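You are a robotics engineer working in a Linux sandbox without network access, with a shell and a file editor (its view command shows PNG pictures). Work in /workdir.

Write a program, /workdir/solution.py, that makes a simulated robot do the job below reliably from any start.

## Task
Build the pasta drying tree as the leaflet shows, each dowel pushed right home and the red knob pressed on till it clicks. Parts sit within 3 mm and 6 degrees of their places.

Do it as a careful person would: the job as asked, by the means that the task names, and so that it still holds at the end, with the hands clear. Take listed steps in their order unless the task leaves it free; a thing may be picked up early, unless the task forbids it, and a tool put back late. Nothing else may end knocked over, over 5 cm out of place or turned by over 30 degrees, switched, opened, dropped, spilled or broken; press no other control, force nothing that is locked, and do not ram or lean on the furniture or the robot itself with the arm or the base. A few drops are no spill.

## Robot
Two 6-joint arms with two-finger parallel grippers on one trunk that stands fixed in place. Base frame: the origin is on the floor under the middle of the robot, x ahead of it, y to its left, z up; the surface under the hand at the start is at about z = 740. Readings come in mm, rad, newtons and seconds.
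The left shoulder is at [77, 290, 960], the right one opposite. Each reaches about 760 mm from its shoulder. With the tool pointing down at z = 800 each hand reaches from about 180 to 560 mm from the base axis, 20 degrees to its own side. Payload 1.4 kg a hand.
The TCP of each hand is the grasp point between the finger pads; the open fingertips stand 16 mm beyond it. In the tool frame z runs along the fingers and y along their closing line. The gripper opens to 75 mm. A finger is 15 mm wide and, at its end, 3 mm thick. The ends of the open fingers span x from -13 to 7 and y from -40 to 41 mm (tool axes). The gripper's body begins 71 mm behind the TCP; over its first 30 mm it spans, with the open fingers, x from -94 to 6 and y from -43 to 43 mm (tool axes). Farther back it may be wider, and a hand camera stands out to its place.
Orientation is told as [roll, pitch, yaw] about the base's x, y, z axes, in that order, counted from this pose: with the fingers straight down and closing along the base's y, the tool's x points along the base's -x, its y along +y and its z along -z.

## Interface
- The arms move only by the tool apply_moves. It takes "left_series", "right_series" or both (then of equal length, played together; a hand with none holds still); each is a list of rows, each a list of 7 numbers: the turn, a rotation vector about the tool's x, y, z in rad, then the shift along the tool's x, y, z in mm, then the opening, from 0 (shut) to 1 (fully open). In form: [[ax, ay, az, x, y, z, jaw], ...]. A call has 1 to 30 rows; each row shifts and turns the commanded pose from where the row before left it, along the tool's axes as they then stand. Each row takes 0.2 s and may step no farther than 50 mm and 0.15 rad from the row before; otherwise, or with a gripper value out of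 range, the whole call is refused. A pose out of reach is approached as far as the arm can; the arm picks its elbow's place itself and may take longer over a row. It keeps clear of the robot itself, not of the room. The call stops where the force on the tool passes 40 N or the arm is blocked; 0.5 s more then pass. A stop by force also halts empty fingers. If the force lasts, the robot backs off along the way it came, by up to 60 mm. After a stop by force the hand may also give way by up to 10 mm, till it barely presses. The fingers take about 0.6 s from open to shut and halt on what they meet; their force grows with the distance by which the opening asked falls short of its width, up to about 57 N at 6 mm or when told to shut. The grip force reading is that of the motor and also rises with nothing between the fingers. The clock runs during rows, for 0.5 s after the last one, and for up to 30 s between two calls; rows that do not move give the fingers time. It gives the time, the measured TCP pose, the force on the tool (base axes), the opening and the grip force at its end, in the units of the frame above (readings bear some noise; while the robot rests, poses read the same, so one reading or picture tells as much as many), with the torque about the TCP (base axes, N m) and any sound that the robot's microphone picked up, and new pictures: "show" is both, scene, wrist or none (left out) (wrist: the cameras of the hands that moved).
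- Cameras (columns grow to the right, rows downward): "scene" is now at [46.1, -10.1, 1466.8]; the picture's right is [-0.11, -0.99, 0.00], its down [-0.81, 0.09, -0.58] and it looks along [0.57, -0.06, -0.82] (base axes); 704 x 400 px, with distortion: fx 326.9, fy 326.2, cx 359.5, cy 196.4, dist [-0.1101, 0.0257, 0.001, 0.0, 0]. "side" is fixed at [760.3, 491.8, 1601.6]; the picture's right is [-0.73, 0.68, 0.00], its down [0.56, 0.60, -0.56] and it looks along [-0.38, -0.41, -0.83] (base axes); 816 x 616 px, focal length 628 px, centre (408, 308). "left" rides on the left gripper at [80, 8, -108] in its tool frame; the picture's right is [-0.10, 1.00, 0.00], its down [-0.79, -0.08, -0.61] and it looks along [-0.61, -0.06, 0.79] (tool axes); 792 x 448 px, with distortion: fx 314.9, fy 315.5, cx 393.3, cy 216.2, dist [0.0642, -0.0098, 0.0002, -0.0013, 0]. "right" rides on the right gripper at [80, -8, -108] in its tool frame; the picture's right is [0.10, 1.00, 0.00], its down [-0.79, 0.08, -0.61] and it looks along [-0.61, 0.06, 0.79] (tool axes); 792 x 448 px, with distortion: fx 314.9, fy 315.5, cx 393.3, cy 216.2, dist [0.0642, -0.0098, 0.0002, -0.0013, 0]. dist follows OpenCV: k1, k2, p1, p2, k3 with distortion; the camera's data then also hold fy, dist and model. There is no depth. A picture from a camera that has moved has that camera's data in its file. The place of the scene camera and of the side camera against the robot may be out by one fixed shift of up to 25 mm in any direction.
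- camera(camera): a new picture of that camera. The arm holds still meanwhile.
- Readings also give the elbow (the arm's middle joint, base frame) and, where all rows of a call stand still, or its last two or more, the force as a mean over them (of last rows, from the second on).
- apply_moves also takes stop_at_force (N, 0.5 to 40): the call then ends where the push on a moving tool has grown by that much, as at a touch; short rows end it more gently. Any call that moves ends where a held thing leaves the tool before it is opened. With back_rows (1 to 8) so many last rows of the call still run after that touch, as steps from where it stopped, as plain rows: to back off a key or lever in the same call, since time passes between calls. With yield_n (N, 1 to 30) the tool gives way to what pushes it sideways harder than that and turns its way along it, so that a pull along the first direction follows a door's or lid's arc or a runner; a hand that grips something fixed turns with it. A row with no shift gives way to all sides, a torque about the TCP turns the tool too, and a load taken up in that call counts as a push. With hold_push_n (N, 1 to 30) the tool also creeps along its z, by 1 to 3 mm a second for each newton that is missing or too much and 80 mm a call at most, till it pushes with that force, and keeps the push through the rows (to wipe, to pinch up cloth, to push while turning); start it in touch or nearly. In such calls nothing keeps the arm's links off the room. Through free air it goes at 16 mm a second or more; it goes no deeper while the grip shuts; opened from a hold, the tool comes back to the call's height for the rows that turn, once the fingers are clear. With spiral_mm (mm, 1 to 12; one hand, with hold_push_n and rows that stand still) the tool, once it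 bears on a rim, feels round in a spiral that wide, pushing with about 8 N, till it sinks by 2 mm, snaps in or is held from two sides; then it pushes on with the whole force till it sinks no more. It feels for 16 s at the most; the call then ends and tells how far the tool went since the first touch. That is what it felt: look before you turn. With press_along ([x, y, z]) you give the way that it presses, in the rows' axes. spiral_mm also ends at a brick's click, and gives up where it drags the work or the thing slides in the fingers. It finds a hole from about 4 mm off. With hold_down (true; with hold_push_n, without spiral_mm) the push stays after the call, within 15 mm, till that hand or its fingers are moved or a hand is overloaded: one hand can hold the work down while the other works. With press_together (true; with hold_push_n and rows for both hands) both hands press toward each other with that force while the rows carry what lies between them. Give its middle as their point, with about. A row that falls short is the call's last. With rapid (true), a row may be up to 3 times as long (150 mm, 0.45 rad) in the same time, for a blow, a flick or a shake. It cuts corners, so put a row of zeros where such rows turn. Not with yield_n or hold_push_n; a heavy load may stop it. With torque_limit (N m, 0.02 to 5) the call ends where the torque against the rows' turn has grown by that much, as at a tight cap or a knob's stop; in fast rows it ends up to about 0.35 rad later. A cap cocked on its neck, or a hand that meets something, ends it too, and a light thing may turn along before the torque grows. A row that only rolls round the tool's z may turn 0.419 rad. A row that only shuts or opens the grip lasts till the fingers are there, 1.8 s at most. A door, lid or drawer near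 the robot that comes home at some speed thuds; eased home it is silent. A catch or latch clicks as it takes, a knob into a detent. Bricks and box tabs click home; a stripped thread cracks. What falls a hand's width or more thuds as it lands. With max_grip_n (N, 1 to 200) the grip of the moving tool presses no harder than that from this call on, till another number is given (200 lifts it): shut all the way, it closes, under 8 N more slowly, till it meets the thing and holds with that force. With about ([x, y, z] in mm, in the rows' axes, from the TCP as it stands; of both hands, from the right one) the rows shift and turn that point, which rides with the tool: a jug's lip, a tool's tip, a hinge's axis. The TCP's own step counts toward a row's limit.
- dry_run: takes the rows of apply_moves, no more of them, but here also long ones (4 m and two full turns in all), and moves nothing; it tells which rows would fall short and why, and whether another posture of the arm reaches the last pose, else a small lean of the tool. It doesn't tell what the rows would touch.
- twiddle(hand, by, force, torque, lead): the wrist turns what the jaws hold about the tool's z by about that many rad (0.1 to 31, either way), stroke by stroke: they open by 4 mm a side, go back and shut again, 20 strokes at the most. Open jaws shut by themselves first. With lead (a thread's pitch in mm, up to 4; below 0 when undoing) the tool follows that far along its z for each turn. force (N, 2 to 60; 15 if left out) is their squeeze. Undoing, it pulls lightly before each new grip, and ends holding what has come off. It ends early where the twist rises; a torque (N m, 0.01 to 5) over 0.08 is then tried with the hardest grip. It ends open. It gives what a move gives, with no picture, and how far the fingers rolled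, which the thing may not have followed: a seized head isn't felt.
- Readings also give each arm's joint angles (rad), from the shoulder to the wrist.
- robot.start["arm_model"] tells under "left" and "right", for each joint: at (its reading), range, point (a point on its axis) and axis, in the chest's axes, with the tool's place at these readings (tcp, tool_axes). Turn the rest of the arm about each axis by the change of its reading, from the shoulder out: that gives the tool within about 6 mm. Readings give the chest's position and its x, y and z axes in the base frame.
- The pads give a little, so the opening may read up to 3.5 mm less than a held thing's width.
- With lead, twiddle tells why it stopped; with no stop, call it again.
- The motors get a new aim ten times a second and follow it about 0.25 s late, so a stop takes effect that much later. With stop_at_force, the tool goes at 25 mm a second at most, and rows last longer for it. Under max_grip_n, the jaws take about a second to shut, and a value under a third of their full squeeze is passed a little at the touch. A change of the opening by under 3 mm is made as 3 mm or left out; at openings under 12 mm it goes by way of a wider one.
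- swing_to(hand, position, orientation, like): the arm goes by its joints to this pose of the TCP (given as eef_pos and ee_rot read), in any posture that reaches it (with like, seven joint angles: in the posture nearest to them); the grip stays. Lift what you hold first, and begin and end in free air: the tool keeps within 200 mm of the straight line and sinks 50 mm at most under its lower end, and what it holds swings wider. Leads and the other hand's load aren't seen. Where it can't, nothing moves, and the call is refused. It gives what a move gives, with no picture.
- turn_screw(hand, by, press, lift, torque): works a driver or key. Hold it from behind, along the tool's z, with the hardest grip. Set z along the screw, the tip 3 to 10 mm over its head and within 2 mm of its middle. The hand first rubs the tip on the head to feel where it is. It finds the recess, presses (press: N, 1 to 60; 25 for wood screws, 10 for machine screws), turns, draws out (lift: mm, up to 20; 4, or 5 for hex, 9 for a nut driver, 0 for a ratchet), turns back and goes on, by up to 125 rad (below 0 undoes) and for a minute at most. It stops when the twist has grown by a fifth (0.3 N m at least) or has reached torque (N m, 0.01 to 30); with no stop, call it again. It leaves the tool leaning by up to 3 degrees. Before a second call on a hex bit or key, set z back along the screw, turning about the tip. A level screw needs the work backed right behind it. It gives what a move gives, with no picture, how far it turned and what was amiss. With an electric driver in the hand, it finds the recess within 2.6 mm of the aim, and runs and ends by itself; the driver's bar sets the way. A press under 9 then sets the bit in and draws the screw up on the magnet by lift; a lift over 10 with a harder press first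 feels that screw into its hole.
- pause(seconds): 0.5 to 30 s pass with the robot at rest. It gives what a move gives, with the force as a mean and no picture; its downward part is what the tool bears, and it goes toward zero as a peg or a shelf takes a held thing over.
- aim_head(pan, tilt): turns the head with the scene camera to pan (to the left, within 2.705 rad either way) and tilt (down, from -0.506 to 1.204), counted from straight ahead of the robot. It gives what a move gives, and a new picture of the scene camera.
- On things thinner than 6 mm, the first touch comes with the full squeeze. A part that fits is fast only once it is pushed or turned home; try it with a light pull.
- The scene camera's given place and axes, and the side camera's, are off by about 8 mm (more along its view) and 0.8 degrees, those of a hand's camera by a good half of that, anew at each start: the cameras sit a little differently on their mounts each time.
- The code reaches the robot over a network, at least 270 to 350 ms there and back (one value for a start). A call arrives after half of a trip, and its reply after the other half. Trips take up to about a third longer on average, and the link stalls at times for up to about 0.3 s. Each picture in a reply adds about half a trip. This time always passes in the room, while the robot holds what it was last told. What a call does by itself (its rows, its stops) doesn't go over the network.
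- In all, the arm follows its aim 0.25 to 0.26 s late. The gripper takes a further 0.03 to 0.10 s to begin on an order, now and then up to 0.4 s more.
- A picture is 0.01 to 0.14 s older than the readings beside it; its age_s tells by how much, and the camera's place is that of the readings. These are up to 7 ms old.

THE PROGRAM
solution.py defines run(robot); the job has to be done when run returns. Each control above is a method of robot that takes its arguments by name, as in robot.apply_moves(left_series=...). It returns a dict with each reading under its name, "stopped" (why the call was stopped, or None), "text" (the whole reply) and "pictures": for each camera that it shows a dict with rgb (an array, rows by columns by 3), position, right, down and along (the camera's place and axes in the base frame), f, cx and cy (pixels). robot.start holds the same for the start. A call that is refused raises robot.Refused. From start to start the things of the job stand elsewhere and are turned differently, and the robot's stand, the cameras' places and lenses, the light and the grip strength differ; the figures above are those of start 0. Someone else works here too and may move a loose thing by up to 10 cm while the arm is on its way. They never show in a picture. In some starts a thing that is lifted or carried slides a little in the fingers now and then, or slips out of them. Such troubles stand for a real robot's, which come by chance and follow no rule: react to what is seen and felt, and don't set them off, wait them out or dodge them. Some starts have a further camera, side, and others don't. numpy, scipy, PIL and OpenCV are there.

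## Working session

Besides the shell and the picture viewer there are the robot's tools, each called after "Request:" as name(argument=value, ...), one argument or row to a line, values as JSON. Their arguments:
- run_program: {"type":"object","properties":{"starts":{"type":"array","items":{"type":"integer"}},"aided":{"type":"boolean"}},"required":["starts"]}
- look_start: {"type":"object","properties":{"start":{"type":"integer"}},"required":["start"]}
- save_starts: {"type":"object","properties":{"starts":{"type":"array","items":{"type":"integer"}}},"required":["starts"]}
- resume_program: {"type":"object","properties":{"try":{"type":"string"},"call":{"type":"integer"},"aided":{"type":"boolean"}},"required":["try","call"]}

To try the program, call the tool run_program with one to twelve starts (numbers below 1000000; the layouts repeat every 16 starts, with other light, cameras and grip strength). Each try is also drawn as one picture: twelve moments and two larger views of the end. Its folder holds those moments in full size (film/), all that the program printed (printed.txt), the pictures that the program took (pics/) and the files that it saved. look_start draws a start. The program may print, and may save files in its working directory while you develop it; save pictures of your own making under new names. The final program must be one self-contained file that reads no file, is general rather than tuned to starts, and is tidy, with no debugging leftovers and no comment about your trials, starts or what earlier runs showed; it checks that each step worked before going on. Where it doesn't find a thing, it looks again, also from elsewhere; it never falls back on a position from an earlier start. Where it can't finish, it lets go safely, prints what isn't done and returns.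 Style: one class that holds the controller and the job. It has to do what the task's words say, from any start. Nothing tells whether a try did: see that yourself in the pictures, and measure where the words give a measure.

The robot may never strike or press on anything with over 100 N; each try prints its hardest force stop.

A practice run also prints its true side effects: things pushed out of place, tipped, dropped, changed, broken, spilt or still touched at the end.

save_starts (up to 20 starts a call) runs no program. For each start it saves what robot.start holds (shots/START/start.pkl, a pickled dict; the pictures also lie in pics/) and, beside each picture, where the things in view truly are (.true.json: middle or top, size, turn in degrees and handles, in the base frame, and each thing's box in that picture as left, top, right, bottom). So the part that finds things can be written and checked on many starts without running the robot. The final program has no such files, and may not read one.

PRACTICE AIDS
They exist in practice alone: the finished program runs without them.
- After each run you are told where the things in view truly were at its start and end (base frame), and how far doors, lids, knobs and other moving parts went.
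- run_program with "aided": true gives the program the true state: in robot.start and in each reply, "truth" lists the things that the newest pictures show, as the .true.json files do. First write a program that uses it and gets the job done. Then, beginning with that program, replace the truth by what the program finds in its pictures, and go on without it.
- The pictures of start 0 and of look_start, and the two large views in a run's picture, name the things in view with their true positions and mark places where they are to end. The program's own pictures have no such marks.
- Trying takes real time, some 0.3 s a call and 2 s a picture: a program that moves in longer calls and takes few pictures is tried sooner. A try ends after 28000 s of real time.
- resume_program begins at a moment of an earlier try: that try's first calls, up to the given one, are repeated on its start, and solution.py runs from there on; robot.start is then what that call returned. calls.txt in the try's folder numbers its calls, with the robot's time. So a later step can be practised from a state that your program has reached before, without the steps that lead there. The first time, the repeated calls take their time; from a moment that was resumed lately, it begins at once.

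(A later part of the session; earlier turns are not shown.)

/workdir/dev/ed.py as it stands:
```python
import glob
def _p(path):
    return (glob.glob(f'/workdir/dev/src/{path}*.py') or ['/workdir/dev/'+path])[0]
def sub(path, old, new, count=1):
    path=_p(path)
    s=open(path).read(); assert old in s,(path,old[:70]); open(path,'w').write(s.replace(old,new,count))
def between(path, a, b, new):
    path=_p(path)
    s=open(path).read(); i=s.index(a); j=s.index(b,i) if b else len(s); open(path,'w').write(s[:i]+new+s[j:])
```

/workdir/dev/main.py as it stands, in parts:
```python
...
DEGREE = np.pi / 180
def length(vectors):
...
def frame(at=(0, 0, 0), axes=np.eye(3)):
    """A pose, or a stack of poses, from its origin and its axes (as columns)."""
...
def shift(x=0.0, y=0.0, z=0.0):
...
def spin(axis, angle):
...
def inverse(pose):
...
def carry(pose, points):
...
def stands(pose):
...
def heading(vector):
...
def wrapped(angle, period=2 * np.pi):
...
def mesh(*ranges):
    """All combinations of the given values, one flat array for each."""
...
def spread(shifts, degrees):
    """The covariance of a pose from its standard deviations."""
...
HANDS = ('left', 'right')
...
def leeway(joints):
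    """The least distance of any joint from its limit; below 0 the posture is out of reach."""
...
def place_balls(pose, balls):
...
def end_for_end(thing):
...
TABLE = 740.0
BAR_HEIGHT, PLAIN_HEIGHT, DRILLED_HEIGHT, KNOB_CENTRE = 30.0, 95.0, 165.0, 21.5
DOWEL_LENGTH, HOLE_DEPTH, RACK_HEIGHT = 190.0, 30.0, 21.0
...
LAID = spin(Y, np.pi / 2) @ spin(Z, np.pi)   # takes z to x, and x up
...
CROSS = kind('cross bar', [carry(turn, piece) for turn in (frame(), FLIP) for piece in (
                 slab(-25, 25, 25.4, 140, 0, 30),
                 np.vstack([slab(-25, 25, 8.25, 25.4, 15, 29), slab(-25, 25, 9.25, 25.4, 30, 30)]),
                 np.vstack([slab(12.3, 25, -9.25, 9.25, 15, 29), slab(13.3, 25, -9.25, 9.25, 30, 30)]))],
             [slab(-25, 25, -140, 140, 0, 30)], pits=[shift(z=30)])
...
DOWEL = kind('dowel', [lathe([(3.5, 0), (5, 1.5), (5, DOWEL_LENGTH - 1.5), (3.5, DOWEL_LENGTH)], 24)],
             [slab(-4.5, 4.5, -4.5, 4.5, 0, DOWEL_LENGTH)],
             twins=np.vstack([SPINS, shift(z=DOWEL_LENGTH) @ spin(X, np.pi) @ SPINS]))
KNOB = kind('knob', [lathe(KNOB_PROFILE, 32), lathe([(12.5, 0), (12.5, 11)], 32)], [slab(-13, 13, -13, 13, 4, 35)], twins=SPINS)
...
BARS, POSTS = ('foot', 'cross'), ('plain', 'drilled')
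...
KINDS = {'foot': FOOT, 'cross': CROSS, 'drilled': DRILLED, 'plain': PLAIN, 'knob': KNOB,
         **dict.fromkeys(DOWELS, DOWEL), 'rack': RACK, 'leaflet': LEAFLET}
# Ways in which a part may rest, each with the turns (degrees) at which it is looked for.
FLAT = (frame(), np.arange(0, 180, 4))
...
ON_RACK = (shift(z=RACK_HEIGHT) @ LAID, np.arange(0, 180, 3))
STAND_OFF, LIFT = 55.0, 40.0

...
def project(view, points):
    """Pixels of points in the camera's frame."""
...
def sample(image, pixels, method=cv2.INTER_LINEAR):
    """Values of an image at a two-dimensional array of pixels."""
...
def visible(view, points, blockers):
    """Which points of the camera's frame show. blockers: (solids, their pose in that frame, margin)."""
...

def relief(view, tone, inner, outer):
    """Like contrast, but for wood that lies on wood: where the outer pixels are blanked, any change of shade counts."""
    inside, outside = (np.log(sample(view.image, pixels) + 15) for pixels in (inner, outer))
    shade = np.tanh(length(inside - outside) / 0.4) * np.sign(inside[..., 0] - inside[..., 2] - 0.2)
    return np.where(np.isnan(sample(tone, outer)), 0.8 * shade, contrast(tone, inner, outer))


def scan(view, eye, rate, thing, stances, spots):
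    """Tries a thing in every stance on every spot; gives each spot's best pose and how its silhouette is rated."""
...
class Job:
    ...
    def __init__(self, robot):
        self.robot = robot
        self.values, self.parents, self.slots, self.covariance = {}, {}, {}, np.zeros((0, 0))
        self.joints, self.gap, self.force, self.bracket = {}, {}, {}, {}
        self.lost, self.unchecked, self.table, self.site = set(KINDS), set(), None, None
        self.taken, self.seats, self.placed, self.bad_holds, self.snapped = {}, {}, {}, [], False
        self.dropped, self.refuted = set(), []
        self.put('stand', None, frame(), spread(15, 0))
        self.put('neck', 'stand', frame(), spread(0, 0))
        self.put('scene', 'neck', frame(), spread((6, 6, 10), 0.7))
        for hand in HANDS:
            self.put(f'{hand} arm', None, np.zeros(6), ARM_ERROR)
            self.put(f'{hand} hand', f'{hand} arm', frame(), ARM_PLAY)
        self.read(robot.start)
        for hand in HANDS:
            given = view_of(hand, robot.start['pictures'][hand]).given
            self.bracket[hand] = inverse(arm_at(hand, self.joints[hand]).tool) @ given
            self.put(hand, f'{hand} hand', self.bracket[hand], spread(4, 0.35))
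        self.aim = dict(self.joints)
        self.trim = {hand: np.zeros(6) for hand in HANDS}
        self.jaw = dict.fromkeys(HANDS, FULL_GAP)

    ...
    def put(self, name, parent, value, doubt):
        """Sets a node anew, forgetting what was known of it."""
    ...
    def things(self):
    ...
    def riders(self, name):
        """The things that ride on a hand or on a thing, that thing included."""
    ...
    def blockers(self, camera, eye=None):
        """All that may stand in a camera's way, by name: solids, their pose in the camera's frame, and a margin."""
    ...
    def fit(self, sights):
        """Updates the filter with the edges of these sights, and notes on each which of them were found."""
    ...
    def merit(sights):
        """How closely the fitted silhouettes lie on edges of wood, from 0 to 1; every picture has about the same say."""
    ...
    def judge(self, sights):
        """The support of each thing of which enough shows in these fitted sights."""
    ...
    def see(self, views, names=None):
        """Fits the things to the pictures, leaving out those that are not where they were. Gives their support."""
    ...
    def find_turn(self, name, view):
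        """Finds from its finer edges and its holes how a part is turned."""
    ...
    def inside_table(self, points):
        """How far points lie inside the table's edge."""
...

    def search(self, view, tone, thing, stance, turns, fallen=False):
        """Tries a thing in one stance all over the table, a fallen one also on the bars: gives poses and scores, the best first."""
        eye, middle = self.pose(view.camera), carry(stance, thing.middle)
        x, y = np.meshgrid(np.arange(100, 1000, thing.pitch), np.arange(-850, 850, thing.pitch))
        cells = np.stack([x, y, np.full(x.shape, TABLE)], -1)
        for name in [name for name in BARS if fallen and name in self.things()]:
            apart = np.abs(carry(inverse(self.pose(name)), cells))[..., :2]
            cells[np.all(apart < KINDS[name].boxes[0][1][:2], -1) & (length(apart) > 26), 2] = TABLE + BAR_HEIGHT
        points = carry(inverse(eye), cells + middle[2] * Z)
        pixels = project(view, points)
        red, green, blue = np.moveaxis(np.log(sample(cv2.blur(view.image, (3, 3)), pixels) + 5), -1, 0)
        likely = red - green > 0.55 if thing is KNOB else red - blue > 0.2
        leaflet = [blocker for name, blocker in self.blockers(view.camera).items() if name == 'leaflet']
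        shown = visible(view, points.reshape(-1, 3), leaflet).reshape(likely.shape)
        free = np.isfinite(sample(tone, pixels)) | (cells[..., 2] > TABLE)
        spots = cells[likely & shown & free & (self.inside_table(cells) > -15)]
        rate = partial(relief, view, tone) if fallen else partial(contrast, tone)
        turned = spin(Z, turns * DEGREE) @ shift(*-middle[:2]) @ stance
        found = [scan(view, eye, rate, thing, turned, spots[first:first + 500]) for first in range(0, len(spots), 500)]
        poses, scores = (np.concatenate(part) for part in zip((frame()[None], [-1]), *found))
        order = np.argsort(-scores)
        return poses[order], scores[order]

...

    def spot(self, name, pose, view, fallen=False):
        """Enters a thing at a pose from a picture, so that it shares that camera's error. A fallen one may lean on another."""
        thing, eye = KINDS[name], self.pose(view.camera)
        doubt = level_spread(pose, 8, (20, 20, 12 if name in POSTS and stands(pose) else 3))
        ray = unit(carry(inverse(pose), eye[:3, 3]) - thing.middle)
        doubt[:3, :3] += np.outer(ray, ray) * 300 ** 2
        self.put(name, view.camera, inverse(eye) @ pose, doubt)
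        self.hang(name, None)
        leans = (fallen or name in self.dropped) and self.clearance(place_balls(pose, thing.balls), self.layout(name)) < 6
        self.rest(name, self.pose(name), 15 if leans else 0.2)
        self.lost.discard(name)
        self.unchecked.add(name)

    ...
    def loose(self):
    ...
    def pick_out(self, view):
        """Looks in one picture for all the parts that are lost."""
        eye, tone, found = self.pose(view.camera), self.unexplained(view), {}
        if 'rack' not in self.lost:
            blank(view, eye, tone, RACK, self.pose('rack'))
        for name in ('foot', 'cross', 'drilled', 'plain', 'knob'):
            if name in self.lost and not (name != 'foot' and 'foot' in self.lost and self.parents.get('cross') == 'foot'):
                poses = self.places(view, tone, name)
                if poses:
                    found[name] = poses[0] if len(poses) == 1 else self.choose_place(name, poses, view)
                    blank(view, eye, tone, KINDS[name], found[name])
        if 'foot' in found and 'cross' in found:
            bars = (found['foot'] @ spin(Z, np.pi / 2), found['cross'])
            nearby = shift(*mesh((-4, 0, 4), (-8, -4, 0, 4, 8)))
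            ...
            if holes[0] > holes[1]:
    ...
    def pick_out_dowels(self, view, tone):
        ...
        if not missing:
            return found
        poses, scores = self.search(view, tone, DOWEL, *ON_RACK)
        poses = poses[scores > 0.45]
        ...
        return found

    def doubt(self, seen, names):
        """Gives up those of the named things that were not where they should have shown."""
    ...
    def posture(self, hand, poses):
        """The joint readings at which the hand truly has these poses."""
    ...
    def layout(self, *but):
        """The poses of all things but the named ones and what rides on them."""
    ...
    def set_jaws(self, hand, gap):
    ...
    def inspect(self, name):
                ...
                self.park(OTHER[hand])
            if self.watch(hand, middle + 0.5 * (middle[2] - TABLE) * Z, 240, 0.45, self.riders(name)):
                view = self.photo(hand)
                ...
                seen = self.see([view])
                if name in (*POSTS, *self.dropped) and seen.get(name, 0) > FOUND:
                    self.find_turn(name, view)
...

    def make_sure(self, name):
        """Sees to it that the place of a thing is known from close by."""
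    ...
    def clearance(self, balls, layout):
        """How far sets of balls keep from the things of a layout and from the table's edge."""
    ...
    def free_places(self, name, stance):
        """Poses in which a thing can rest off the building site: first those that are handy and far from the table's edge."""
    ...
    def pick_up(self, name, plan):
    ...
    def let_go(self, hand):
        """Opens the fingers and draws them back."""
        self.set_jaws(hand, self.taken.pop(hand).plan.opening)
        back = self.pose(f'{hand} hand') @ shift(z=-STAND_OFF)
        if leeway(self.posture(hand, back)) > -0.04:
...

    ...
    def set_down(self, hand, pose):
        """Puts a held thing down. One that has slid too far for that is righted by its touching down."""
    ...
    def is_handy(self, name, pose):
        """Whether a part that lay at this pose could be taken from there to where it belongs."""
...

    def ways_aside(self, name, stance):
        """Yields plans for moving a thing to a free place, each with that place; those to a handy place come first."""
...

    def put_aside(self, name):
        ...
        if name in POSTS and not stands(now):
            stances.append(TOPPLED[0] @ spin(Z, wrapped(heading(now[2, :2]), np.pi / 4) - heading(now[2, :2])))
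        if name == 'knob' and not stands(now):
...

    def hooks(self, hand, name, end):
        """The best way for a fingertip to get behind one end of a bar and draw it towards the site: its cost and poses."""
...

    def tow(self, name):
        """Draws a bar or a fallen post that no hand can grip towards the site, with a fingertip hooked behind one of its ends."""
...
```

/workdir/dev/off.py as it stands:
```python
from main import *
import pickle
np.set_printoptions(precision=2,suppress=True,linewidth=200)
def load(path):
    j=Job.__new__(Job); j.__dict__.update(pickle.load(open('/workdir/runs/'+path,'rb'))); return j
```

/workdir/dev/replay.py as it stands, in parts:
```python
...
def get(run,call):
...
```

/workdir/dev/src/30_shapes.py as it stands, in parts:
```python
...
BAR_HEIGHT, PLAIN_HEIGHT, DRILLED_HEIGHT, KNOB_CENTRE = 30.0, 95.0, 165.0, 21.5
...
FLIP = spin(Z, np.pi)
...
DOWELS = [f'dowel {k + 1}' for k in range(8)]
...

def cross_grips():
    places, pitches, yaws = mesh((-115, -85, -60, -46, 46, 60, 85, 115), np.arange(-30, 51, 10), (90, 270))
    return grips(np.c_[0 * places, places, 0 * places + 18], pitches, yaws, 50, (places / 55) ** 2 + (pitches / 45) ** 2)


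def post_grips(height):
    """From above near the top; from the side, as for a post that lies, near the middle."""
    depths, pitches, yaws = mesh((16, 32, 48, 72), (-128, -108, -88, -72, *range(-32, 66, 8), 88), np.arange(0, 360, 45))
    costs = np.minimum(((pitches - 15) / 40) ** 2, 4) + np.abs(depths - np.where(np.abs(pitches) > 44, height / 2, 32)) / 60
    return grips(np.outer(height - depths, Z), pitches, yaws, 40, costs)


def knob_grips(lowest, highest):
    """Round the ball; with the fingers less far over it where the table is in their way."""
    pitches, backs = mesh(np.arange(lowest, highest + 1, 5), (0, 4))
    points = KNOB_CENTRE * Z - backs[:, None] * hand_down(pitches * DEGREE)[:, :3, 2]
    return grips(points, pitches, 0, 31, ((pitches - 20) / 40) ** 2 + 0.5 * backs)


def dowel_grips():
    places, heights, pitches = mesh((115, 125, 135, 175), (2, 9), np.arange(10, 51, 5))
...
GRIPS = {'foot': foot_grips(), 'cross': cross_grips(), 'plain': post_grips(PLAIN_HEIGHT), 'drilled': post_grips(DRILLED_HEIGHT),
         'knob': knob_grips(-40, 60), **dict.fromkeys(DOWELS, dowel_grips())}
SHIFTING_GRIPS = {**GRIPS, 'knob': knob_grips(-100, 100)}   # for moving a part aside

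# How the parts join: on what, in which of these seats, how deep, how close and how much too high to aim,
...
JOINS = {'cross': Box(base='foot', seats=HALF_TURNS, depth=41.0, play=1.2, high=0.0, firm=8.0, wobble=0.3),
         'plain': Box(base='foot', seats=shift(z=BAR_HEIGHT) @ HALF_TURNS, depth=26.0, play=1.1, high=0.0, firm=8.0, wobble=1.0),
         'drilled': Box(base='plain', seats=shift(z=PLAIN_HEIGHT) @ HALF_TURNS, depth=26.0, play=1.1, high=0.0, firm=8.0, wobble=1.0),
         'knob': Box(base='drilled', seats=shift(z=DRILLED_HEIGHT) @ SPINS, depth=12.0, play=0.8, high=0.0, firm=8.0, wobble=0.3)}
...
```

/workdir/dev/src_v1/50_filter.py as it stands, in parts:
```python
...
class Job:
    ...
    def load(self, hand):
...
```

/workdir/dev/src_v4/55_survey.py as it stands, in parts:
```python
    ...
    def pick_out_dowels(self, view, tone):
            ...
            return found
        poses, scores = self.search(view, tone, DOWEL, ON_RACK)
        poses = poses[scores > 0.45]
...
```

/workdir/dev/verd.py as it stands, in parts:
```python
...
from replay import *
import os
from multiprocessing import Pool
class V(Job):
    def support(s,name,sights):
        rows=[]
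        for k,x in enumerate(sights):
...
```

```bash
cd /workdir/dev; export OMP_NUM_THREADS=1 OPENBLAS_NUM_THREADS=1; cp -r src src_v6b; python3 - <<'E'
from ed import *
between('30','# Ways in which a part may rest','STAND_OFF, LIFT','''

def stance(pose, turns, *alike):
    """A way to rest: the turns (degrees) at which it is looked for, and the flips that leave the silhouette alike."""
    return Box(pose=pose, turns=np.arange(*turns) * DEGREE, alike=np.array([frame(), *alike]))


def on_edge(roll):
    """The cross bar, rolled about its length."""
    return shift(z=25 * np.sin(roll)) @ spin(Y, roll)


TOPPLED = shift(z=20) @ LAID
ROLLED = shift(z=12.4) @ spin(Y, -8.4 * DEGREE) @ LAID   # the knob on its side
FLAT, STANDING = stance(frame(), (0, 180, 4)), stance(frame(), (0, 90, 30))
ON_RACK = stance(shift(z=RACK_HEIGHT) @ LAID, (0, 180, 3))
# The ways in which each part is looked for, the usual one first.
STANCES = {'foot': [FLAT], 'knob': [STANDING],
           'cross': [FLAT, *(stance(on_edge(roll * DEGREE), (0, 360, 4)) for roll in (30, 60)),
                     stance(on_edge(np.pi / 2), (0, 180, 4), end_for_end(CROSS))],
           **{name: [STANDING, stance(TOPPLED, (0, 180, 4), end_for_end(KINDS[name]))] for name in POSTS}}
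''')
between('55','    def search(','    def spot(','''    def search(self, view, tone, thing, way, fallen=False):
        """Tries a thing in one stance all over the table, a fallen one also on the bars: gives poses and scores, the best first."""
        eye, middle = self.pose(view.camera), carry(way.pose, thing.middle)
        x, y = np.meshgrid(np.arange(100, 1000, thing.pitch), np.arange(-850, 850, thing.pitch))
        cells = np.stack([x, y, np.full(x.shape, TABLE)], -1)
        for name in [name for name in BARS if fallen and name in self.things()]:
            apart = np.abs(carry(inverse(self.pose(name)), cells))
            cells[np.all(apart[..., :2] < KINDS[name].boxes[0][1][:2], -1), 2] = TABLE + BAR_HEIGHT
        points = carry(inverse(eye), cells + middle[2] * Z)
        pixels = project(view, points)
        red, green, blue = np.moveaxis(np.log(sample(cv2.blur(view.image, (3, 3)), pixels) + 5), -1, 0)
        likely = red - green > 0.55 if thing is KNOB else red - blue > 0.2
        leaflet = [blocker for name, blocker in self.blockers(view.camera).items() if name == 'leaflet']
        shown = visible(view, points.reshape(-1, 3), leaflet).reshape(likely.shape)
        spots = cells[likely & shown & (np.isfinite(sample(tone, pixels)) | fallen) & (self.inside_table(cells) > -15)]
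        rate = partial(relief, view, tone) if fallen else partial(contrast, tone)
        turned = spin(Z, way.turns) @ shift(*-middle[:2]) @ way.pose
        found = [scan(view, eye, rate, thing, turned, spots[first:first + 500]) for first in range(0, len(spots), 500)]
        poses, scores = (np.concatenate(part) for part in zip((frame()[None], [-1]), *found))
        order = np.argsort(-scores)
        return poses[order], scores[order]

    def has_fallen(self, name):
        return name in self.dropped or name in self.seats

    def places(self, view, tone, name):
        """Where a picture most likely shows a lost part, for each way in which it may rest: scores and poses."""
        found, fallen = [], self.has_fallen(name)
        least = 0.3 if name in self.parents.values() or fallen else 0.5
        for way in STANCES[name]:
            poses, scores = self.search(view, tone, KINDS[name], way, fallen)
            found += [(scores[0], pose) for pose in poses[0] @ way.alike if scores[0] > least]
            if found and not fallen:
                break
        return found

    def choose_place(self, name, places, view):
        """Of several places of a lost part, the one whose edges fit best and which a close look has not refuted."""
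        state, scores = (dict(self.values), dict(self.parents), set(self.lost)), []
        self.put(name, None, frame(), spread(0, 0))
        covariance = self.covariance
        for score, pose in places:
            self.covariance = covariance.copy()
            self.spot(name, pose, view)
            sights = self.sights([view], [name])
            self.fit(sights)
            refuted = sum(length(pose[:3, 2] - bad[:3, 2]) < 0.5 for other, bad in self.refuted if other == name)
            scores.append(WS * score + self.merit(sights) + self.judge(sights).get(name, 0) - 0.3 * refuted)
            self.values, self.parents, self.lost = (type(part)(part) for part in state)
        self.covariance = covariance
        return places[np.argmax(scores)][1]

''')
sub('55',"""                poses = self.places(view, tone, name)
                if poses:
                    found[name] = poses[0] if len(poses) == 1 else self.choose_place(name, poses, view)
""","""                places = self.places(view, tone, name)
                if places:
                    found[name] = places[0][1] if len(places) == 1 else self.choose_place(name, places, view)
""")
sub('55',"self.search(view, tone, DOWEL, *ON_RACK)","self.search(view, tone, DOWEL, ON_RACK)")
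sub('55',"leans = (fallen or name in self.dropped) and","leans = (fallen or self.has_fallen(name) or name in POSTS and not stands(pose)) and")
sub('75',"TOPPLED[0] @","TOPPLED @")
sub('40',"0.8 * shade","WR * shade")
sub('40',"def relief(","import os\nWR, WS = float(os.environ.get('WR', 0.4)), float(os.environ.get('WS', 2))\n\n\ndef relief(")
E
cat src/[1-8]*.py > main.py
cat > droptest.py <<'E'
"""droptest.py RUNGLOB : redoes the head's search for dropped parts on every saved survey picture"""
from replay import *
import os
TRUE = {'pegged foot bar': 'foot', 'cross bar': 'cross', 'plain post': 'plain', 'drilled post': 'drilled', 'top knob': 'knob'}
class T(Re):
    def search(s,view,tone,thing,way,fallen=False):
        p,sc=super().search(view,tone,thing,way,fallen)
        if VERB: print('     cand',carry(p[0],thing.middle).round(),p[0][:3,2].round(1),round(sc[0],2))
        return p,sc
VERB='-v' in sys.argv
def cases(pattern):
  done=set()
  for f in sorted(glob.glob(f'/workdir/runs/{pattern}/see_*_1.pkl')):
    d=pickle.load(open(f,'rb')); st=d['state']
    lost=[n for n in ('cross','plain','drilled') if (n in st.get('dropped',()) or n in st['seats']) and n in st['lost'] and n not in st['placed']]
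    if d['views'][0]['camera']!='scene' or not lost or not d['truth'] or 'foot' in st['lost']: continue
    t=[t for t in d['truth'] if TRUE.get(t['name'])==lost[0]]
    if not t or t[0]['centre'][2]<700: continue
    run=f.split('/')[-2]; key=(run,lost[0],str((np.array(t[0]['centre'])/8).round()))
    if key in done: continue
    done.add(key); yield run,int(f[-10:-6]),lost[0],t[0]
if __name__=='__main__':
  if not os.path.exists('/tmp/cases.pkl'): pickle.dump([c for p in ('040_*','041_*','042_*') for c in cases(p)],open('/tmp/cases.pkl','wb'))
  import fnmatch
  for run,call,n,t in pickle.load(open('/tmp/cases.pkl','rb')):
    if not any(fnmatch.fnmatch(f'{run}:{call}',a) for a in sys.argv[1:]): continue
    j,views,names,truth=get(run,call); j.__class__=T; j.refuted=[]
    v=views[0]; t0=time.time(); j.doubt(j.see([v]),j.loose()); j.pick_out(v)
    mine=carry(j.pose(n),KINDS[n].middle) if n not in j.lost else None
    tilt=np.degrees(np.arccos(np.clip(j.pose(n)[2,2],-1,1)))
    ok=mine is not None and length(mine-t['centre'])<40 and abs(tilt-t['tilt'])<22
    print('OK ' if ok else 'BAD',f'{run}:{call}',n,None if mine is None else mine.round(),f'{tilt:.0f}',t['centre'],t['tilt'],f'sup {j.sup.get(n,-1):.2f} {time.time()-t0:.0f}s',flush=True)
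E
rm -f /tmp/cases.pkl; python3 droptest.py none; (WR=0.4 timeout 500 python3 droptest.py '*' > /tmp/d1.txt 2>&1 & WR=0.0 timeout 500 python3 droptest.py '*' > /tmp/d2.txt 2>&1; wait); for f in /tmp/d1.txt /tmp/d2.txt; do grep -c OK $f; grep -v ^OK $f; done
```

```text
53
BAD 040_start111:242 drilled [ 265. -135.  750.] 91 [224.0, -135.0, 819.0] 43 sup 0.70 3s
BAD 040_start8:144 plain None 90 [287.0, -137.0, 760.0] 90 sup -1.00 1s
BAD 041_start13:200 cross [318.  22. 753.] 31 [303.0, 15.0, 773.0] 8 sup 1.00 6s
BAD 041_start8:76 cross [ 511. -126.  765.] 30 [527.0, -121.0, 755.0] 0 sup 0.68 7s
BAD 041_start8:151 cross [ 508. -128.  765.] 30 [523.0, -122.0, 755.0] 0 sup 0.67 7s
BAD 042_start11:130 cross [327. 676. 768.] 3 [435.0, -64.0, 786.0] 38 sup 0.71 6s
BAD 042_start13:194 plain [ 540. -156.  791.] 0 [569.0, -174.0, 760.0] 90 sup 0.90 3s
BAD 042_start4:303 cross None 30 [356.0, -110.0, 755.0] 0 sup 0.24 7s
BAD 042_start5:178 cross [404. -66. 779.] 99 [388.0, -58.0, 791.0] 13 sup 0.86 6s
BAD 042_start5:386 drilled [282. -89. 740.] 96 [262.0, -84.0, 783.0] 108 sup 0.78 3s
BAD 042_start8:173 plain [631. 561. 759.] 91 [371.0, -62.0, 830.0] 0 sup 0.53 3s
BAD 042_start8:293 drilled None 90 [520.0, 14.0, 760.0] 90 sup -1.00 1s
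49
BAD 040_start111:242 drilled [ 258. -134.  765.] 89 [224.0, -135.0, 819.0] 43 sup 0.73 3s
BAD 040_start6:122 plain None 2 [483.0, -118.0, 790.0] 90 sup -1.00 2s
BAD 040_start8:144 plain None 90 [287.0, -137.0, 760.0] 90 sup -1.00 1s
BAD 041_start1:179 plain [ 151. -571.  760.] 90 [394.0, -84.0, 830.0] 0 sup -1.00 3s
BAD 041_start8:76 cross [ 511. -126.  765.] 30 [527.0, -121.0, 755.0] 0 sup 0.68 7s
BAD 041_start8:151 cross [ 508. -128.  765.] 30 [523.0, -122.0, 755.0] 0 sup 0.67 7s
BAD 042_start11:130 cross [322. 673. 770.] 2 [435.0, -64.0, 786.0] 38 sup 0.70 6s
BAD 042_start13:194 plain [ 540. -156.  791.] 0 [569.0, -174.0, 760.0] 90 sup 0.90 3s
BAD 042_start4:303 cross None 30 [356.0, -110.0, 755.0] 0 sup 0.24 7s
BAD 042_start5:178 cross [304. 582. 751.] 2 [388.0, -58.0, 791.0] 13 sup 0.62 6s
BAD 042_start5:367 drilled [284. -94. 779.] 77 [278.0, -87.0, 775.0] 101 sup 0.79 3s
BAD 042_start5:386 drilled [282. -89. 740.] 96 [262.0, -84.0, 783.0] 108 sup 0.78 2s
BAD 042_start6:87 cross [348. 579. 767.] 68 [436.0, -132.0, 790.0] 64 sup 0.72 6s
BAD 042_start8:87 cross None 30 [437.0, -55.0, 789.0] 25 sup 0.34 6s
BAD 042_start8:173 plain [631. 561. 759.] 91 [371.0, -62.0, 830.0] 0 sup 0.53 3s
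BAD 042_start8:293 drilled None 90 [520.0, 14.0, 760.0] 90 sup -1.00 1s
```

```bash
cd /workdir/dev; export OMP_NUM_THREADS=1 OPENBLAS_NUM_THREADS=1; python3 - <<'E'
from ed import *
sub('55',"(self.inside_table(cells) > -15)]","(self.inside_table(cells) > (30 if fallen else -15))]")
sub('30','''def stance(pose, turns, *alike):
    """A way to rest: the turns (degrees) at which it is looked for, and the flips that leave the silhouette alike."""
    return Box(pose=pose, turns=np.arange(*turns) * DEGREE, alike=np.array([frame(), *alike]))''',
'''def stance(pose, turns, *alike, propped=False):
    """A way to rest: the turns (degrees) at which it is looked for, and the flips that leave the silhouette alike."""
    return Box(pose=pose, turns=np.arange(*turns) * DEGREE, alike=np.array([frame(), *alike]), propped=propped)''')
sub('30',"(0, 360, 4)) for roll","(0, 360, 4), propped=True) for roll")
sub('55',"""            found += [(scores[0], pose) for pose in poses[0] @ way.alike if scores[0] > least]
""","""            if scores[0] > least and (not way.propped or self.touches(name, poses[0])):
                found += [(scores[0], pose) for pose in poses[0] @ way.alike]
""")
sub('55',"""    def places(self""","""    def touches(self, name, pose):
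        return self.clearance(place_balls(pose, KINDS[name].balls), self.layout(name)) < 6

    def places(self""")
sub('55',"and self.clearance(place_balls(pose, thing.balls), self.layout(name)) < 6","and self.touches(name, pose)")
E
cat src/[1-8]*.py > main.py; (WR=0.4 timeout 500 python3 droptest.py '*' > /tmp/d1.txt 2>&1 & WR=0.7 timeout 500 python3 droptest.py '*' > /tmp/d2.txt 2>&1; wait); for f in /tmp/d1.txt /tmp/d2.txt; do grep -c OK $f; grep -v ^OK $f; done; grep '^OK  042.*cross' /tmp/d1.txt
```

```text
55
BAD 040_start111:242 drilled [ 265. -135.  750.] 91 [224.0, -135.0, 819.0] 43 sup 0.70 2s
BAD 040_start12:174 plain [342. 412. 763.] 97 [212.0, -68.0, 760.0] 90 sup 0.83 2s
BAD 040_start8:144 plain None 90 [287.0, -137.0, 760.0] 90 sup -1.00 1s
BAD 041_start13:200 cross [318.  22. 753.] 31 [303.0, 15.0, 773.0] 8 sup 1.00 5s
BAD 042_start11:130 cross [462. -84. 722.] 31 [435.0, -64.0, 786.0] 38 sup 0.54 5s
BAD 042_start13:194 plain [ 540. -156.  791.] 0 [569.0, -174.0, 760.0] 90 sup 0.90 2s
BAD 042_start5:178 cross [404. -66. 779.] 99 [388.0, -58.0, 791.0] 13 sup 0.86 5s
BAD 042_start5:386 drilled [282. -89. 740.] 96 [262.0, -84.0, 783.0] 108 sup 0.78 2s
BAD 042_start8:173 plain [631. 561. 759.] 91 [371.0, -62.0, 830.0] 0 sup 0.53 2s
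BAD 042_start8:293 drilled None 90 [520.0, 14.0, 760.0] 90 sup -1.00 1s
49
BAD 040_start11:86 plain [412. 378. 767.] 88 [408.0, -253.0, 760.0] 90 sup 0.80 2s
BAD 040_start111:242 drilled [ 265. -135.  750.] 91 [224.0, -135.0, 819.0] 43 sup 0.70 2s
BAD 040_start12:174 plain [342. 412. 763.] 97 [212.0, -68.0, 760.0] 90 sup 0.83 2s
BAD 040_start8:144 plain None 90 [287.0, -137.0, 760.0] 90 sup -1.00 1s
BAD 041_start1:179 plain [318. 368. 762.] 91 [394.0, -84.0, 830.0] 0 sup 0.82 3s
BAD 041_start1:192 plain [398. 369. 759.] 93 [392.0, -155.0, 790.0] 90 sup 0.86 3s
BAD 041_start13:200 cross [318.  22. 753.] 31 [303.0, 15.0, 773.0] 8 sup 1.00 4s
BAD 042_start1:62 cross [389. -34. 781.] 7 [378.0, -29.0, 793.0] 68 sup 0.73 5s
BAD 042_start11:130 cross [448. 368. 761.] 91 [435.0, -64.0, 786.0] 38 sup 0.77 5s
BAD 042_start13:194 plain [ 540. -156.  791.] 0 [569.0, -174.0, 760.0] 90 sup 0.90 2s
BAD 042_start4:303 cross [367. 337. 760.] 89 [356.0, -110.0, 755.0] 0 sup 0.74 6s
BAD 042_start5:178 cross [404. -66. 779.] 99 [388.0, -58.0, 791.0] 13 sup 0.86 5s
BAD 042_start5:386 drilled [282. -89. 740.] 96 [262.0, -84.0, 783.0] 108 sup 0.78 2s
BAD 042_start8:87 cross [386. 397. 759.] 93 [437.0, -55.0, 789.0] 25 sup 0.82 6s
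BAD 042_start8:173 plain [325. 411. 765.] 90 [371.0, -62.0, 830.0] 0 sup 0.86 2s
BAD 042_start8:293 drilled None 90 [520.0, 14.0, 760.0] 90 sup -1.00 1s
OK  042_start0:70 cross [398. -93. 794.] 90 [398.0, -90.0, 795.0] 90 sup 1.00 5s
OK  042_start1:62 cross [385. -32. 788.] 68 [378.0, -29.0, 793.0] 68 sup 0.88 5s
OK  042_start10:87 cross [369. -40. 787.] 26 [370.0, -42.0, 788.0] 23 sup 1.00 5s
OK  042_start13:120 cross [343. -61. 783.] 23 [343.0, -65.0, 780.0] 10 sup 0.88 4s
OK  042_start2:83 cross [371. -62. 783.] 24 [369.0, -60.0, 788.0] 24 sup 0.99 5s
OK  042_start3:93 cross [411. -62. 791.] 64 [418.0, -60.0, 790.0] 63 sup 1.00 5s
OK  042_start4:303 cross [ 348. -131.  757.] 21 [356.0, -110.0, 755.0] 0 sup 0.83 5s
OK  042_start6:87 cross [ 435. -129.  782.] 64 [436.0, -132.0, 790.0] 64 sup 0.87 5s
OK  042_start7:90 cross [401. -46. 786.] 10 [392.0, -36.0, 793.0] 16 sup 0.92 5s
OK  042_start8:87 cross [439. -65. 773.] 23 [437.0, -55.0, 789.0] 25 sup 0.93 6s
```

```bash
cd /workdir/dev; export OMP_NUM_THREADS=1 OPENBLAS_NUM_THREADS=1; python3 - <<'E'
from ed import *
sub('55',"spots = cells[likely & shown & (np.isfinite(sample(tone, pixels)) | fallen) & (","free = np.isfinite(sample(tone, pixels)) | (cells[..., 2] > TABLE)\n        spots = cells[likely & shown & free & (")
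sub('40',"import os\nWR, WS = float(os.environ.get('WR', 0.4)), float(os.environ.get('WS', 2))\n\n\n","")
sub('40',"WR * shade","0.5 * shade")
sub('55',"WS * score","2 * score")
sub('55',"""            if scores[0] > least and (not way.propped or self.touches(name, poses[0])):
                found += [(scores[0], pose) for pose in poses[0] @ way.alike]
""","""            if fallen:
                scores -= (length(poses[:, :3, 3] - self.left_at[name]) / 1000) ** 2
            best = poses[np.argmax(scores)]
            if scores.max() > least and (not way.propped or self.touches(name, best)):
                found += [(scores.max(), pose) for pose in best @ way.alike]
""")
sub('55',"return name in self.dropped or name in self.seats","return name in self.left_at and (name in self.dropped or name in self.seats)")
sub('50',"self.dropped, self.refuted = set(), []","self.dropped, self.left_at, self.refuted = set(), {}, []")
sub('75',"""        self.set_jaws(hand, self.taken.pop(hand).plan.opening)
""","""        held = self.taken.pop(hand)
        self.left_at[held.name] = self.pose(f'{hand} hand')[:3, 3]
        self.set_jaws(hand, held.plan.opening)
""")
between('30','def cross_grips','def knob_grips','''def cross_grips():
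    places, pitches, yaws = mesh((-115, -85, -60, -46, 46, 60, 85, 115), np.arange(-30, 51, 10), (90, 270))
    return grips(np.c_[0 * places, places, 0 * places + 18], pitches, yaws, 50, (places / 55) ** 2 + (pitches / 45) ** 2)


def edgewise_grips():
    """On the cross bar's top and bottom, from one side."""
    sides, places, pitches, yaws = mesh((-1, 1), (-60, -40, 40, 60), np.arange(-30, 51, 10), (90, 270))
    turned = shift(z=15) @ spin(Y, sides * np.pi / 2)
    return grips(np.c_[0 * places, places, 0 * places + 14], pitches, yaws, 30, (places / 55) ** 2 + (pitches / 45) ** 2, turned)


def post_grips(height, depths=(16, 32, 48, 72)):
    """From above near the top; from the side, as for a post that lies, near the middle."""
    depths, pitches, yaws = mesh(depths, (-128, -108, -88, -72, *range(-32, 66, 8), 88), np.arange(0, 360, 45))
    costs = np.minimum(((pitches - 15) / 40) ** 2, 4) + np.abs(depths - np.where(np.abs(pitches) > 44, height / 2, 32)) / 60
    return grips(np.outer(height - depths, Z), pitches, yaws, 40, costs)


''')
sub('30',"""SHIFTING_GRIPS = {**GRIPS, 'knob': knob_grips(-100, 100)}   # for moving a part aside
""","""# Further grips, which only serve to move a fallen part.
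SPARE_GRIPS = {'cross': edgewise_grips(), 'plain': post_grips(PLAIN_HEIGHT, (8, 85)),
               'drilled': post_grips(DRILLED_HEIGHT, (8, 100, 125, 150)), 'knob': knob_grips(-100, 100)}
""")
between('75','    def ways_aside','    def hooks','''    def ways_aside(self, name, pose, grips):
        """Yields plans for moving a thing to a free place, each with that place; those to a handy place come first."""
        others = []
        for goals in np.array_split(self.free_places(name, pose)[:480], 40):
            plan = self.plan(name, goals, grips=grips)
            if plan:
                others.append((plan, goals[plan.goal]))
                goals = goals[[self.is_handy(name, goal) for goal in goals]]
                plan = self.plan(name, goals, grips=grips)
            if plan:
                yield plan, goals[plan.goal]
        yield from others

    def resting_poses(self, name):
        """How a thing may be put down: as it should rest, or else in a way from which that can be reached."""
        now = self.pose(name)
        if name in DOWELS:
            return [shift(z=5) @ LAID]
        if name in POSTS and not stands(now):
            return [frame(), TOPPLED @ spin(Z, wrapped(heading(now[2, :2]), np.pi / 4) - heading(now[2, :2]))]
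        if name == 'knob' and not stands(now):
            return [frame(), ROLLED, ROLLED @ FLIP]
        if name == 'cross' and not stands(now):
            return [frame(), on_edge(40 * DEGREE) @ (frame() if now[2, 0] < 0 else FLIP)]
        return [frame()]

    def put_aside(self, name):
        """Moves a thing to a free place, and rights it as far as it can."""
        self.make_sure(name)
        for pose in self.resting_poses(name):
            for grips in filter(None, (GRIPS[name], SPARE_GRIPS.get(name))):
                for plan, place in self.ways_aside(name, pose, grips):
                    self.pick_up(name, plan)
                    return self.set_down(plan.hand, place)
        self.tow(name)

''')
sub('70',"240, 0.45, self.riders(name)):","240, 0.45, [*self.riders(name), *self.dropped]):")
sub('70',"if name in (*POSTS, *self.dropped) and seen","if (name in POSTS or self.has_fallen(name)) and seen")
E
sed -i "s/return shift(z=25 \* np.sin(roll)) @ spin(Y, roll)/return shift(z=25 * np.sin(roll)) @ spin(Y, roll)/" src/30_shapes.py
cat src/[1-8]*.py > main.py
sed -i "s/j.__class__=T; j.refuted=\[\]/j.__class__=T; j.refuted=[]; j.left_at={n:np.array(t['centre'])+(100,100,100)}/" droptest.py
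python3 droptest.py '*' > /tmp/d1.txt 2>&1 &
cat > t5.py <<'E'
from replay import *
import re
for run,n in (('042_start0','cross'),('042_start1','cross'),('042_start3','cross'),('042_start6','cross'),('042_start7','cross'),('042_start5','drilled'),('042_start8','drilled'),('042_start2','drilled')):
    run_,call,_,t=[c for c in pickle.load(open('/tmp/cases.pkl','rb')) if c[0]==run and c[2]==n][0]
    j,views,names,truth=get(run,call); j.left_at={n:np.array(t['centre'])}; j.refuted=[]
    j.doubt(j.see(views),j.loose()); j.pick_out(views[0]); t0=time.time()
    if n in POSTS: j.find_turn(n,views[0])
    join=JOINS[n]; direct=j.plan(n,j.pose(join.base)@join.seats)
    out='none'
    for k,pose in enumerate(j.resting_poses(n)):
        for g,grips in enumerate((GRIPS[n],SPARE_GRIPS[n])):
            w=next(j.ways_aside(n,pose,grips),None) if out=='none' else None
            if w: out=f'pose {k} grips {g} {w[0].hand} {w[0].grip[:3,3].round()} cost {w[0].cost:.1f}'
    print(run,n,t['tilt'],j.pose(n)[:3,2].round(2),'direct',direct and round(direct.cost,1),out,f'{time.time()-t0:.0f}s',flush=True)
E
python3 t5.py; wait; grep -c OK /tmp/d1.txt; grep -v ^OK /tmp/d1.txt
```

```text
042_start0 cross 90 [-0.25 -0.97 -0.  ] direct None pose 1 grips 1 right [-19.  40.  15.] cost 1.9 2s
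042_start1 cross 68 [-0.68  0.17  0.71] direct 1.7 pose 0 grips 0 right [  0. -45.  23.] cost 1.6 0s
042_start3 cross 63 [-0.9   0.01  0.44] direct 3.2 pose 0 grips 0 right [  0. -44.  22.] cost 3.0 0s
042_start6 cross 64 [-0.44 -0.78  0.44] direct None pose 1 grips 1 right [-18. -43.  15.] cost 3.4 2s
042_start7 cross 16 [0.01 0.18 0.98] direct 1.6 pose 0 grips 0 right [ -0. -46.  23.] cost 1.4 0s
042_start5 drilled 101 [-0.99  0.02 -0.15] direct None none 9s
042_start8 drilled 90 [ 0.84  0.55 -0.  ] direct 5.4 none 7s
042_start2 drilled 102 [ 0.76  0.62 -0.17] direct None none 6s
55
BAD 040_start111:242 drilled [ 265. -135.  750.] 91 [224.0, -135.0, 819.0] 43 sup 0.70 2s
BAD 040_start12:174 plain [ 315. -114.  802.] 84 [212.0, -68.0, 760.0] 90 sup 0.92 1s
BAD 040_start8:144 plain None 90 [287.0, -137.0, 760.0] 90 sup -1.00 1s
BAD 041_start13:200 cross [318.  22. 753.] 31 [303.0, 15.0, 773.0] 8 sup 1.00 2s
BAD 042_start1:62 cross [385. -32. 791.] 45 [378.0, -29.0, 793.0] 68 sup 0.86 2s
BAD 042_start13:194 plain [ 540. -156.  791.] 0 [569.0, -174.0, 760.0] 90 sup 0.90 2s
BAD 042_start5:178 cross [404. -66. 779.] 99 [388.0, -58.0, 791.0] 13 sup 0.86 2s
BAD 042_start5:386 drilled [282. -89. 740.] 96 [262.0, -84.0, 783.0] 108 sup 0.78 1s
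BAD 042_start8:173 plain [438. -29. 810.] 93 [371.0, -62.0, 830.0] 0 sup 0.87 2s
BAD 042_start8:293 drilled None 90 [520.0, 14.0, 760.0] 90 sup -1.00 1s
```

```bash
cd /workdir/dev; export OMP_NUM_THREADS=1 OPENBLAS_NUM_THREADS=1; python3 - <<'E'
from ed import *
sub('55',"(self.inside_table(cells) > (30 if fallen else -15))]","(self.inside_table(cells) > -15)]")
E
cat src/[1-8]*.py > main.py; python3 droptest.py '*' > /tmp/d1.txt 2>&1 &
cat > t6.py <<'E'
from replay import *
for run,call in (('042_start5',372),('042_start8',280),('042_start8','297_2')):
    j,views,names,truth=get(run,call); n='drilled'; j.see(views,names); P=j.pose(n); print(run,P[:3,3],P[:3,2],P[:3,0])
    for G in (GRIPS[n],SPARE_GRIPS[n]):
      for hand in HANDS:
        holds=P@G.poses
        joints=j.posture(hand,np.array([holds,holds@shift(z=-STAND_OFF),frame(LIFT*Z)@holds]))
        reached=np.flatnonzero(leeway(joints).min(0)>0.02)
        if not len(reached): print(hand,'unreachable'); continue
        room=j.room(hand,joints[:2,reached],G.opening,j.layout(),touch=[n]).min(0)
        o=np.argsort(-room)[:5]
        print(hand,len(reached),[(round(room[k]),round(G.poses[reached[k],2,3]),round(np.degrees(np.arccos(-G.poses[reached[k],2,2])))) for k in o])
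    fp=j.free_places(n,frame()); print(len(fp), fp[:480,1,3].max(), fp[:,1,3].max())
E
python3 t6.py; wait; grep -c OK /tmp/d1.txt; grep -v ^OK /tmp/d1.txt | cut -c1-100
```

```text
042_start5 [364.53 -95.53 792.64] [-0.98  0.02 -0.2 ] [ 0.16  0.69 -0.71]
left 81 [(-7, 115, 108), (-7, 93, 88), (-10, 131, 108), (-12, 91, 108), (-13, 147, 108)]
right 85 [(2, 91, 108), (-3, 115, 108), (-7, 115, 108), (-10, 131, 108), (-12, 91, 108)]
left 53 [(-1, 65, 88), (-3, 65, 88), (-7, 42, 72), (-12, 17, 72), (-12, 17, 72)]
right 61 [(1, 65, 88), (-1, 40, 88), (-3, 63, 108), (-3, 65, 88), (-7, 42, 72)]
1200 -260.0 130.0
042_start8 [416.44   3.39 762.05] [ 0.84  0.54 -0.01] [ 0.54 -0.84  0.  ]
left 26 [(5, 131, 108), (3, 93, 88), (2, 115, 108), (-2, 147, 108), (-11, 95, 64)]
right 1 [(-51, 146, 128)]
left 37 [(-2, 65, 88), (-2, 65, 88), (-8, 40, 88), (-10, 17, 64), (-10, 42, 64)]
right 1 [(-51, 154, 128)]
1692 -260.0 250.0
042_start8 [447.72  55.4  760.27] [ 0.77 -0.63  0.  ] [-0.63 -0.77 -0.01]
left 1 [(-52, 146, 128)]
right 31 [(1, 91, 108), (-6, 90, 128), (-7, 131, 108), (-11, 151, 64), (-11, 135, 64)]
left 1 [(-52, 154, 128)]
right 35 [(9, 63, 108), (9, 38, 108), (4, 13, 108), (-4, 37, 128), (-8, 62, 128)]
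1692 -230.0 250.0
56
BAD 040_start111:242 drilled [ 265. -135.  750.] 91 [224.0, -135.0, 819.0] 43 sup 0.70 2s
BAD 040_start8:144 plain None 90 [287.0, -137.0, 760.0] 90 sup -1.00 1s
BAD 041_start13:200 cross [318.  22. 753.] 31 [303.0, 15.0, 773.0] 8 sup 1.00 2s
BAD 042_start1:62 cross [385. -32. 791.] 45 [378.0, -29.0, 793.0] 68 sup 0.86 3s
BAD 042_start13:194 plain [ 540. -156.  791.] 0 [569.0, -174.0, 760.0] 90 sup 0.90 1s
BAD 042_start5:178 cross [404. -66. 779.] 99 [388.0, -58.0, 791.0] 13 sup 0.86 2s
BAD 042_start5:386 drilled [282. -89. 740.] 96 [262.0, -84.0, 783.0] 108 sup 0.78 1s
BAD 042_start8:173 plain [438. -29. 810.] 93 [371.0, -62.0, 830.0] 0 sup 0.87 1s
BAD 042_start8:293 drilled None 90 [520.0, 14.0, 760.0] 90 sup -1.00 1s
```

```bash
cd /workdir/dev; ls; wc -l src/*; cat rs.sh build.sh
```

```text
armdraw.py
base.py
build.sh
cal.pkl
cal2.pkl
cal3.py
debug.py
dims.py
dropshow.py
droptest.py
dry.py
dry2.py
dry3.py
dry4.py
dry5.py
dry6.py
ed.py
entries.py
entries2.py
fake.py
fake2.py
fake3.py
fake_lying.py
fin.py
fingerfit.py
fingerfit2.py
fitlib.py
fk.sh
forces.py
hist.py
hook.py
kin.py
knobfit.py
knobtest.py
last.sh
lay.py
main.py
mem.py
mem2.py
mon.sh
mon.txt
mont.py
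mounts.pkl
multi.py
off.py
pair.py
replay.py
rs.sh
script.py
script_dowel.py
script_drop.py
script_drop2.py
script_drop3.py
script_mount.py
script_push.py
script_run.py
slid.pkl
slid.py
slid1.py
slid2.py
solution_v5.py
src
src_v1
src_v2
src_v3
src_v4
src_v5
src_v6a
src_v6b
survey_test.py
t.py
t2.py
t3.py
t4.py
t5.py
t6.py
verd.pkl
verd.py
verd2.py
vis.py
zoom.py
   108 src/10_geometry.py
   100 src/20_robot.py
   242 src/30_shapes.py
   155 src/40_pictures.py
   333 src/50_filter.py
   212 src/55_survey.py
   207 src/60_motion.py
   108 src/70_steps.py
   224 src/75_carry.py
   197 src/80_join.py
   124 src/85_job.py
     3 src/90_run.py
  2013 total
#!/bin/bash
# rs.sh RUN CALL LABEL : build for resuming; without arguments a whole run
cd /workdir/dev; cp ${S:-script_run}.py script.py
[ -n "$1" ] && sed -i "s|^RESUME = None|RESUME = ('$1/state_$(printf %04d $2).pkl', '$3')|" script.py
./build.sh debug
#!/bin/bash
# build.sh [debug]
cd /workdir/dev
cat src/[1-8]*.py > main.py
if [ "$1" = debug ]; then (cat main.py; grep -v '^exec(open' debug.py; cat script.py) > ../solution.py; else cat main.py src/9*.py > ../solution.py; fi
```

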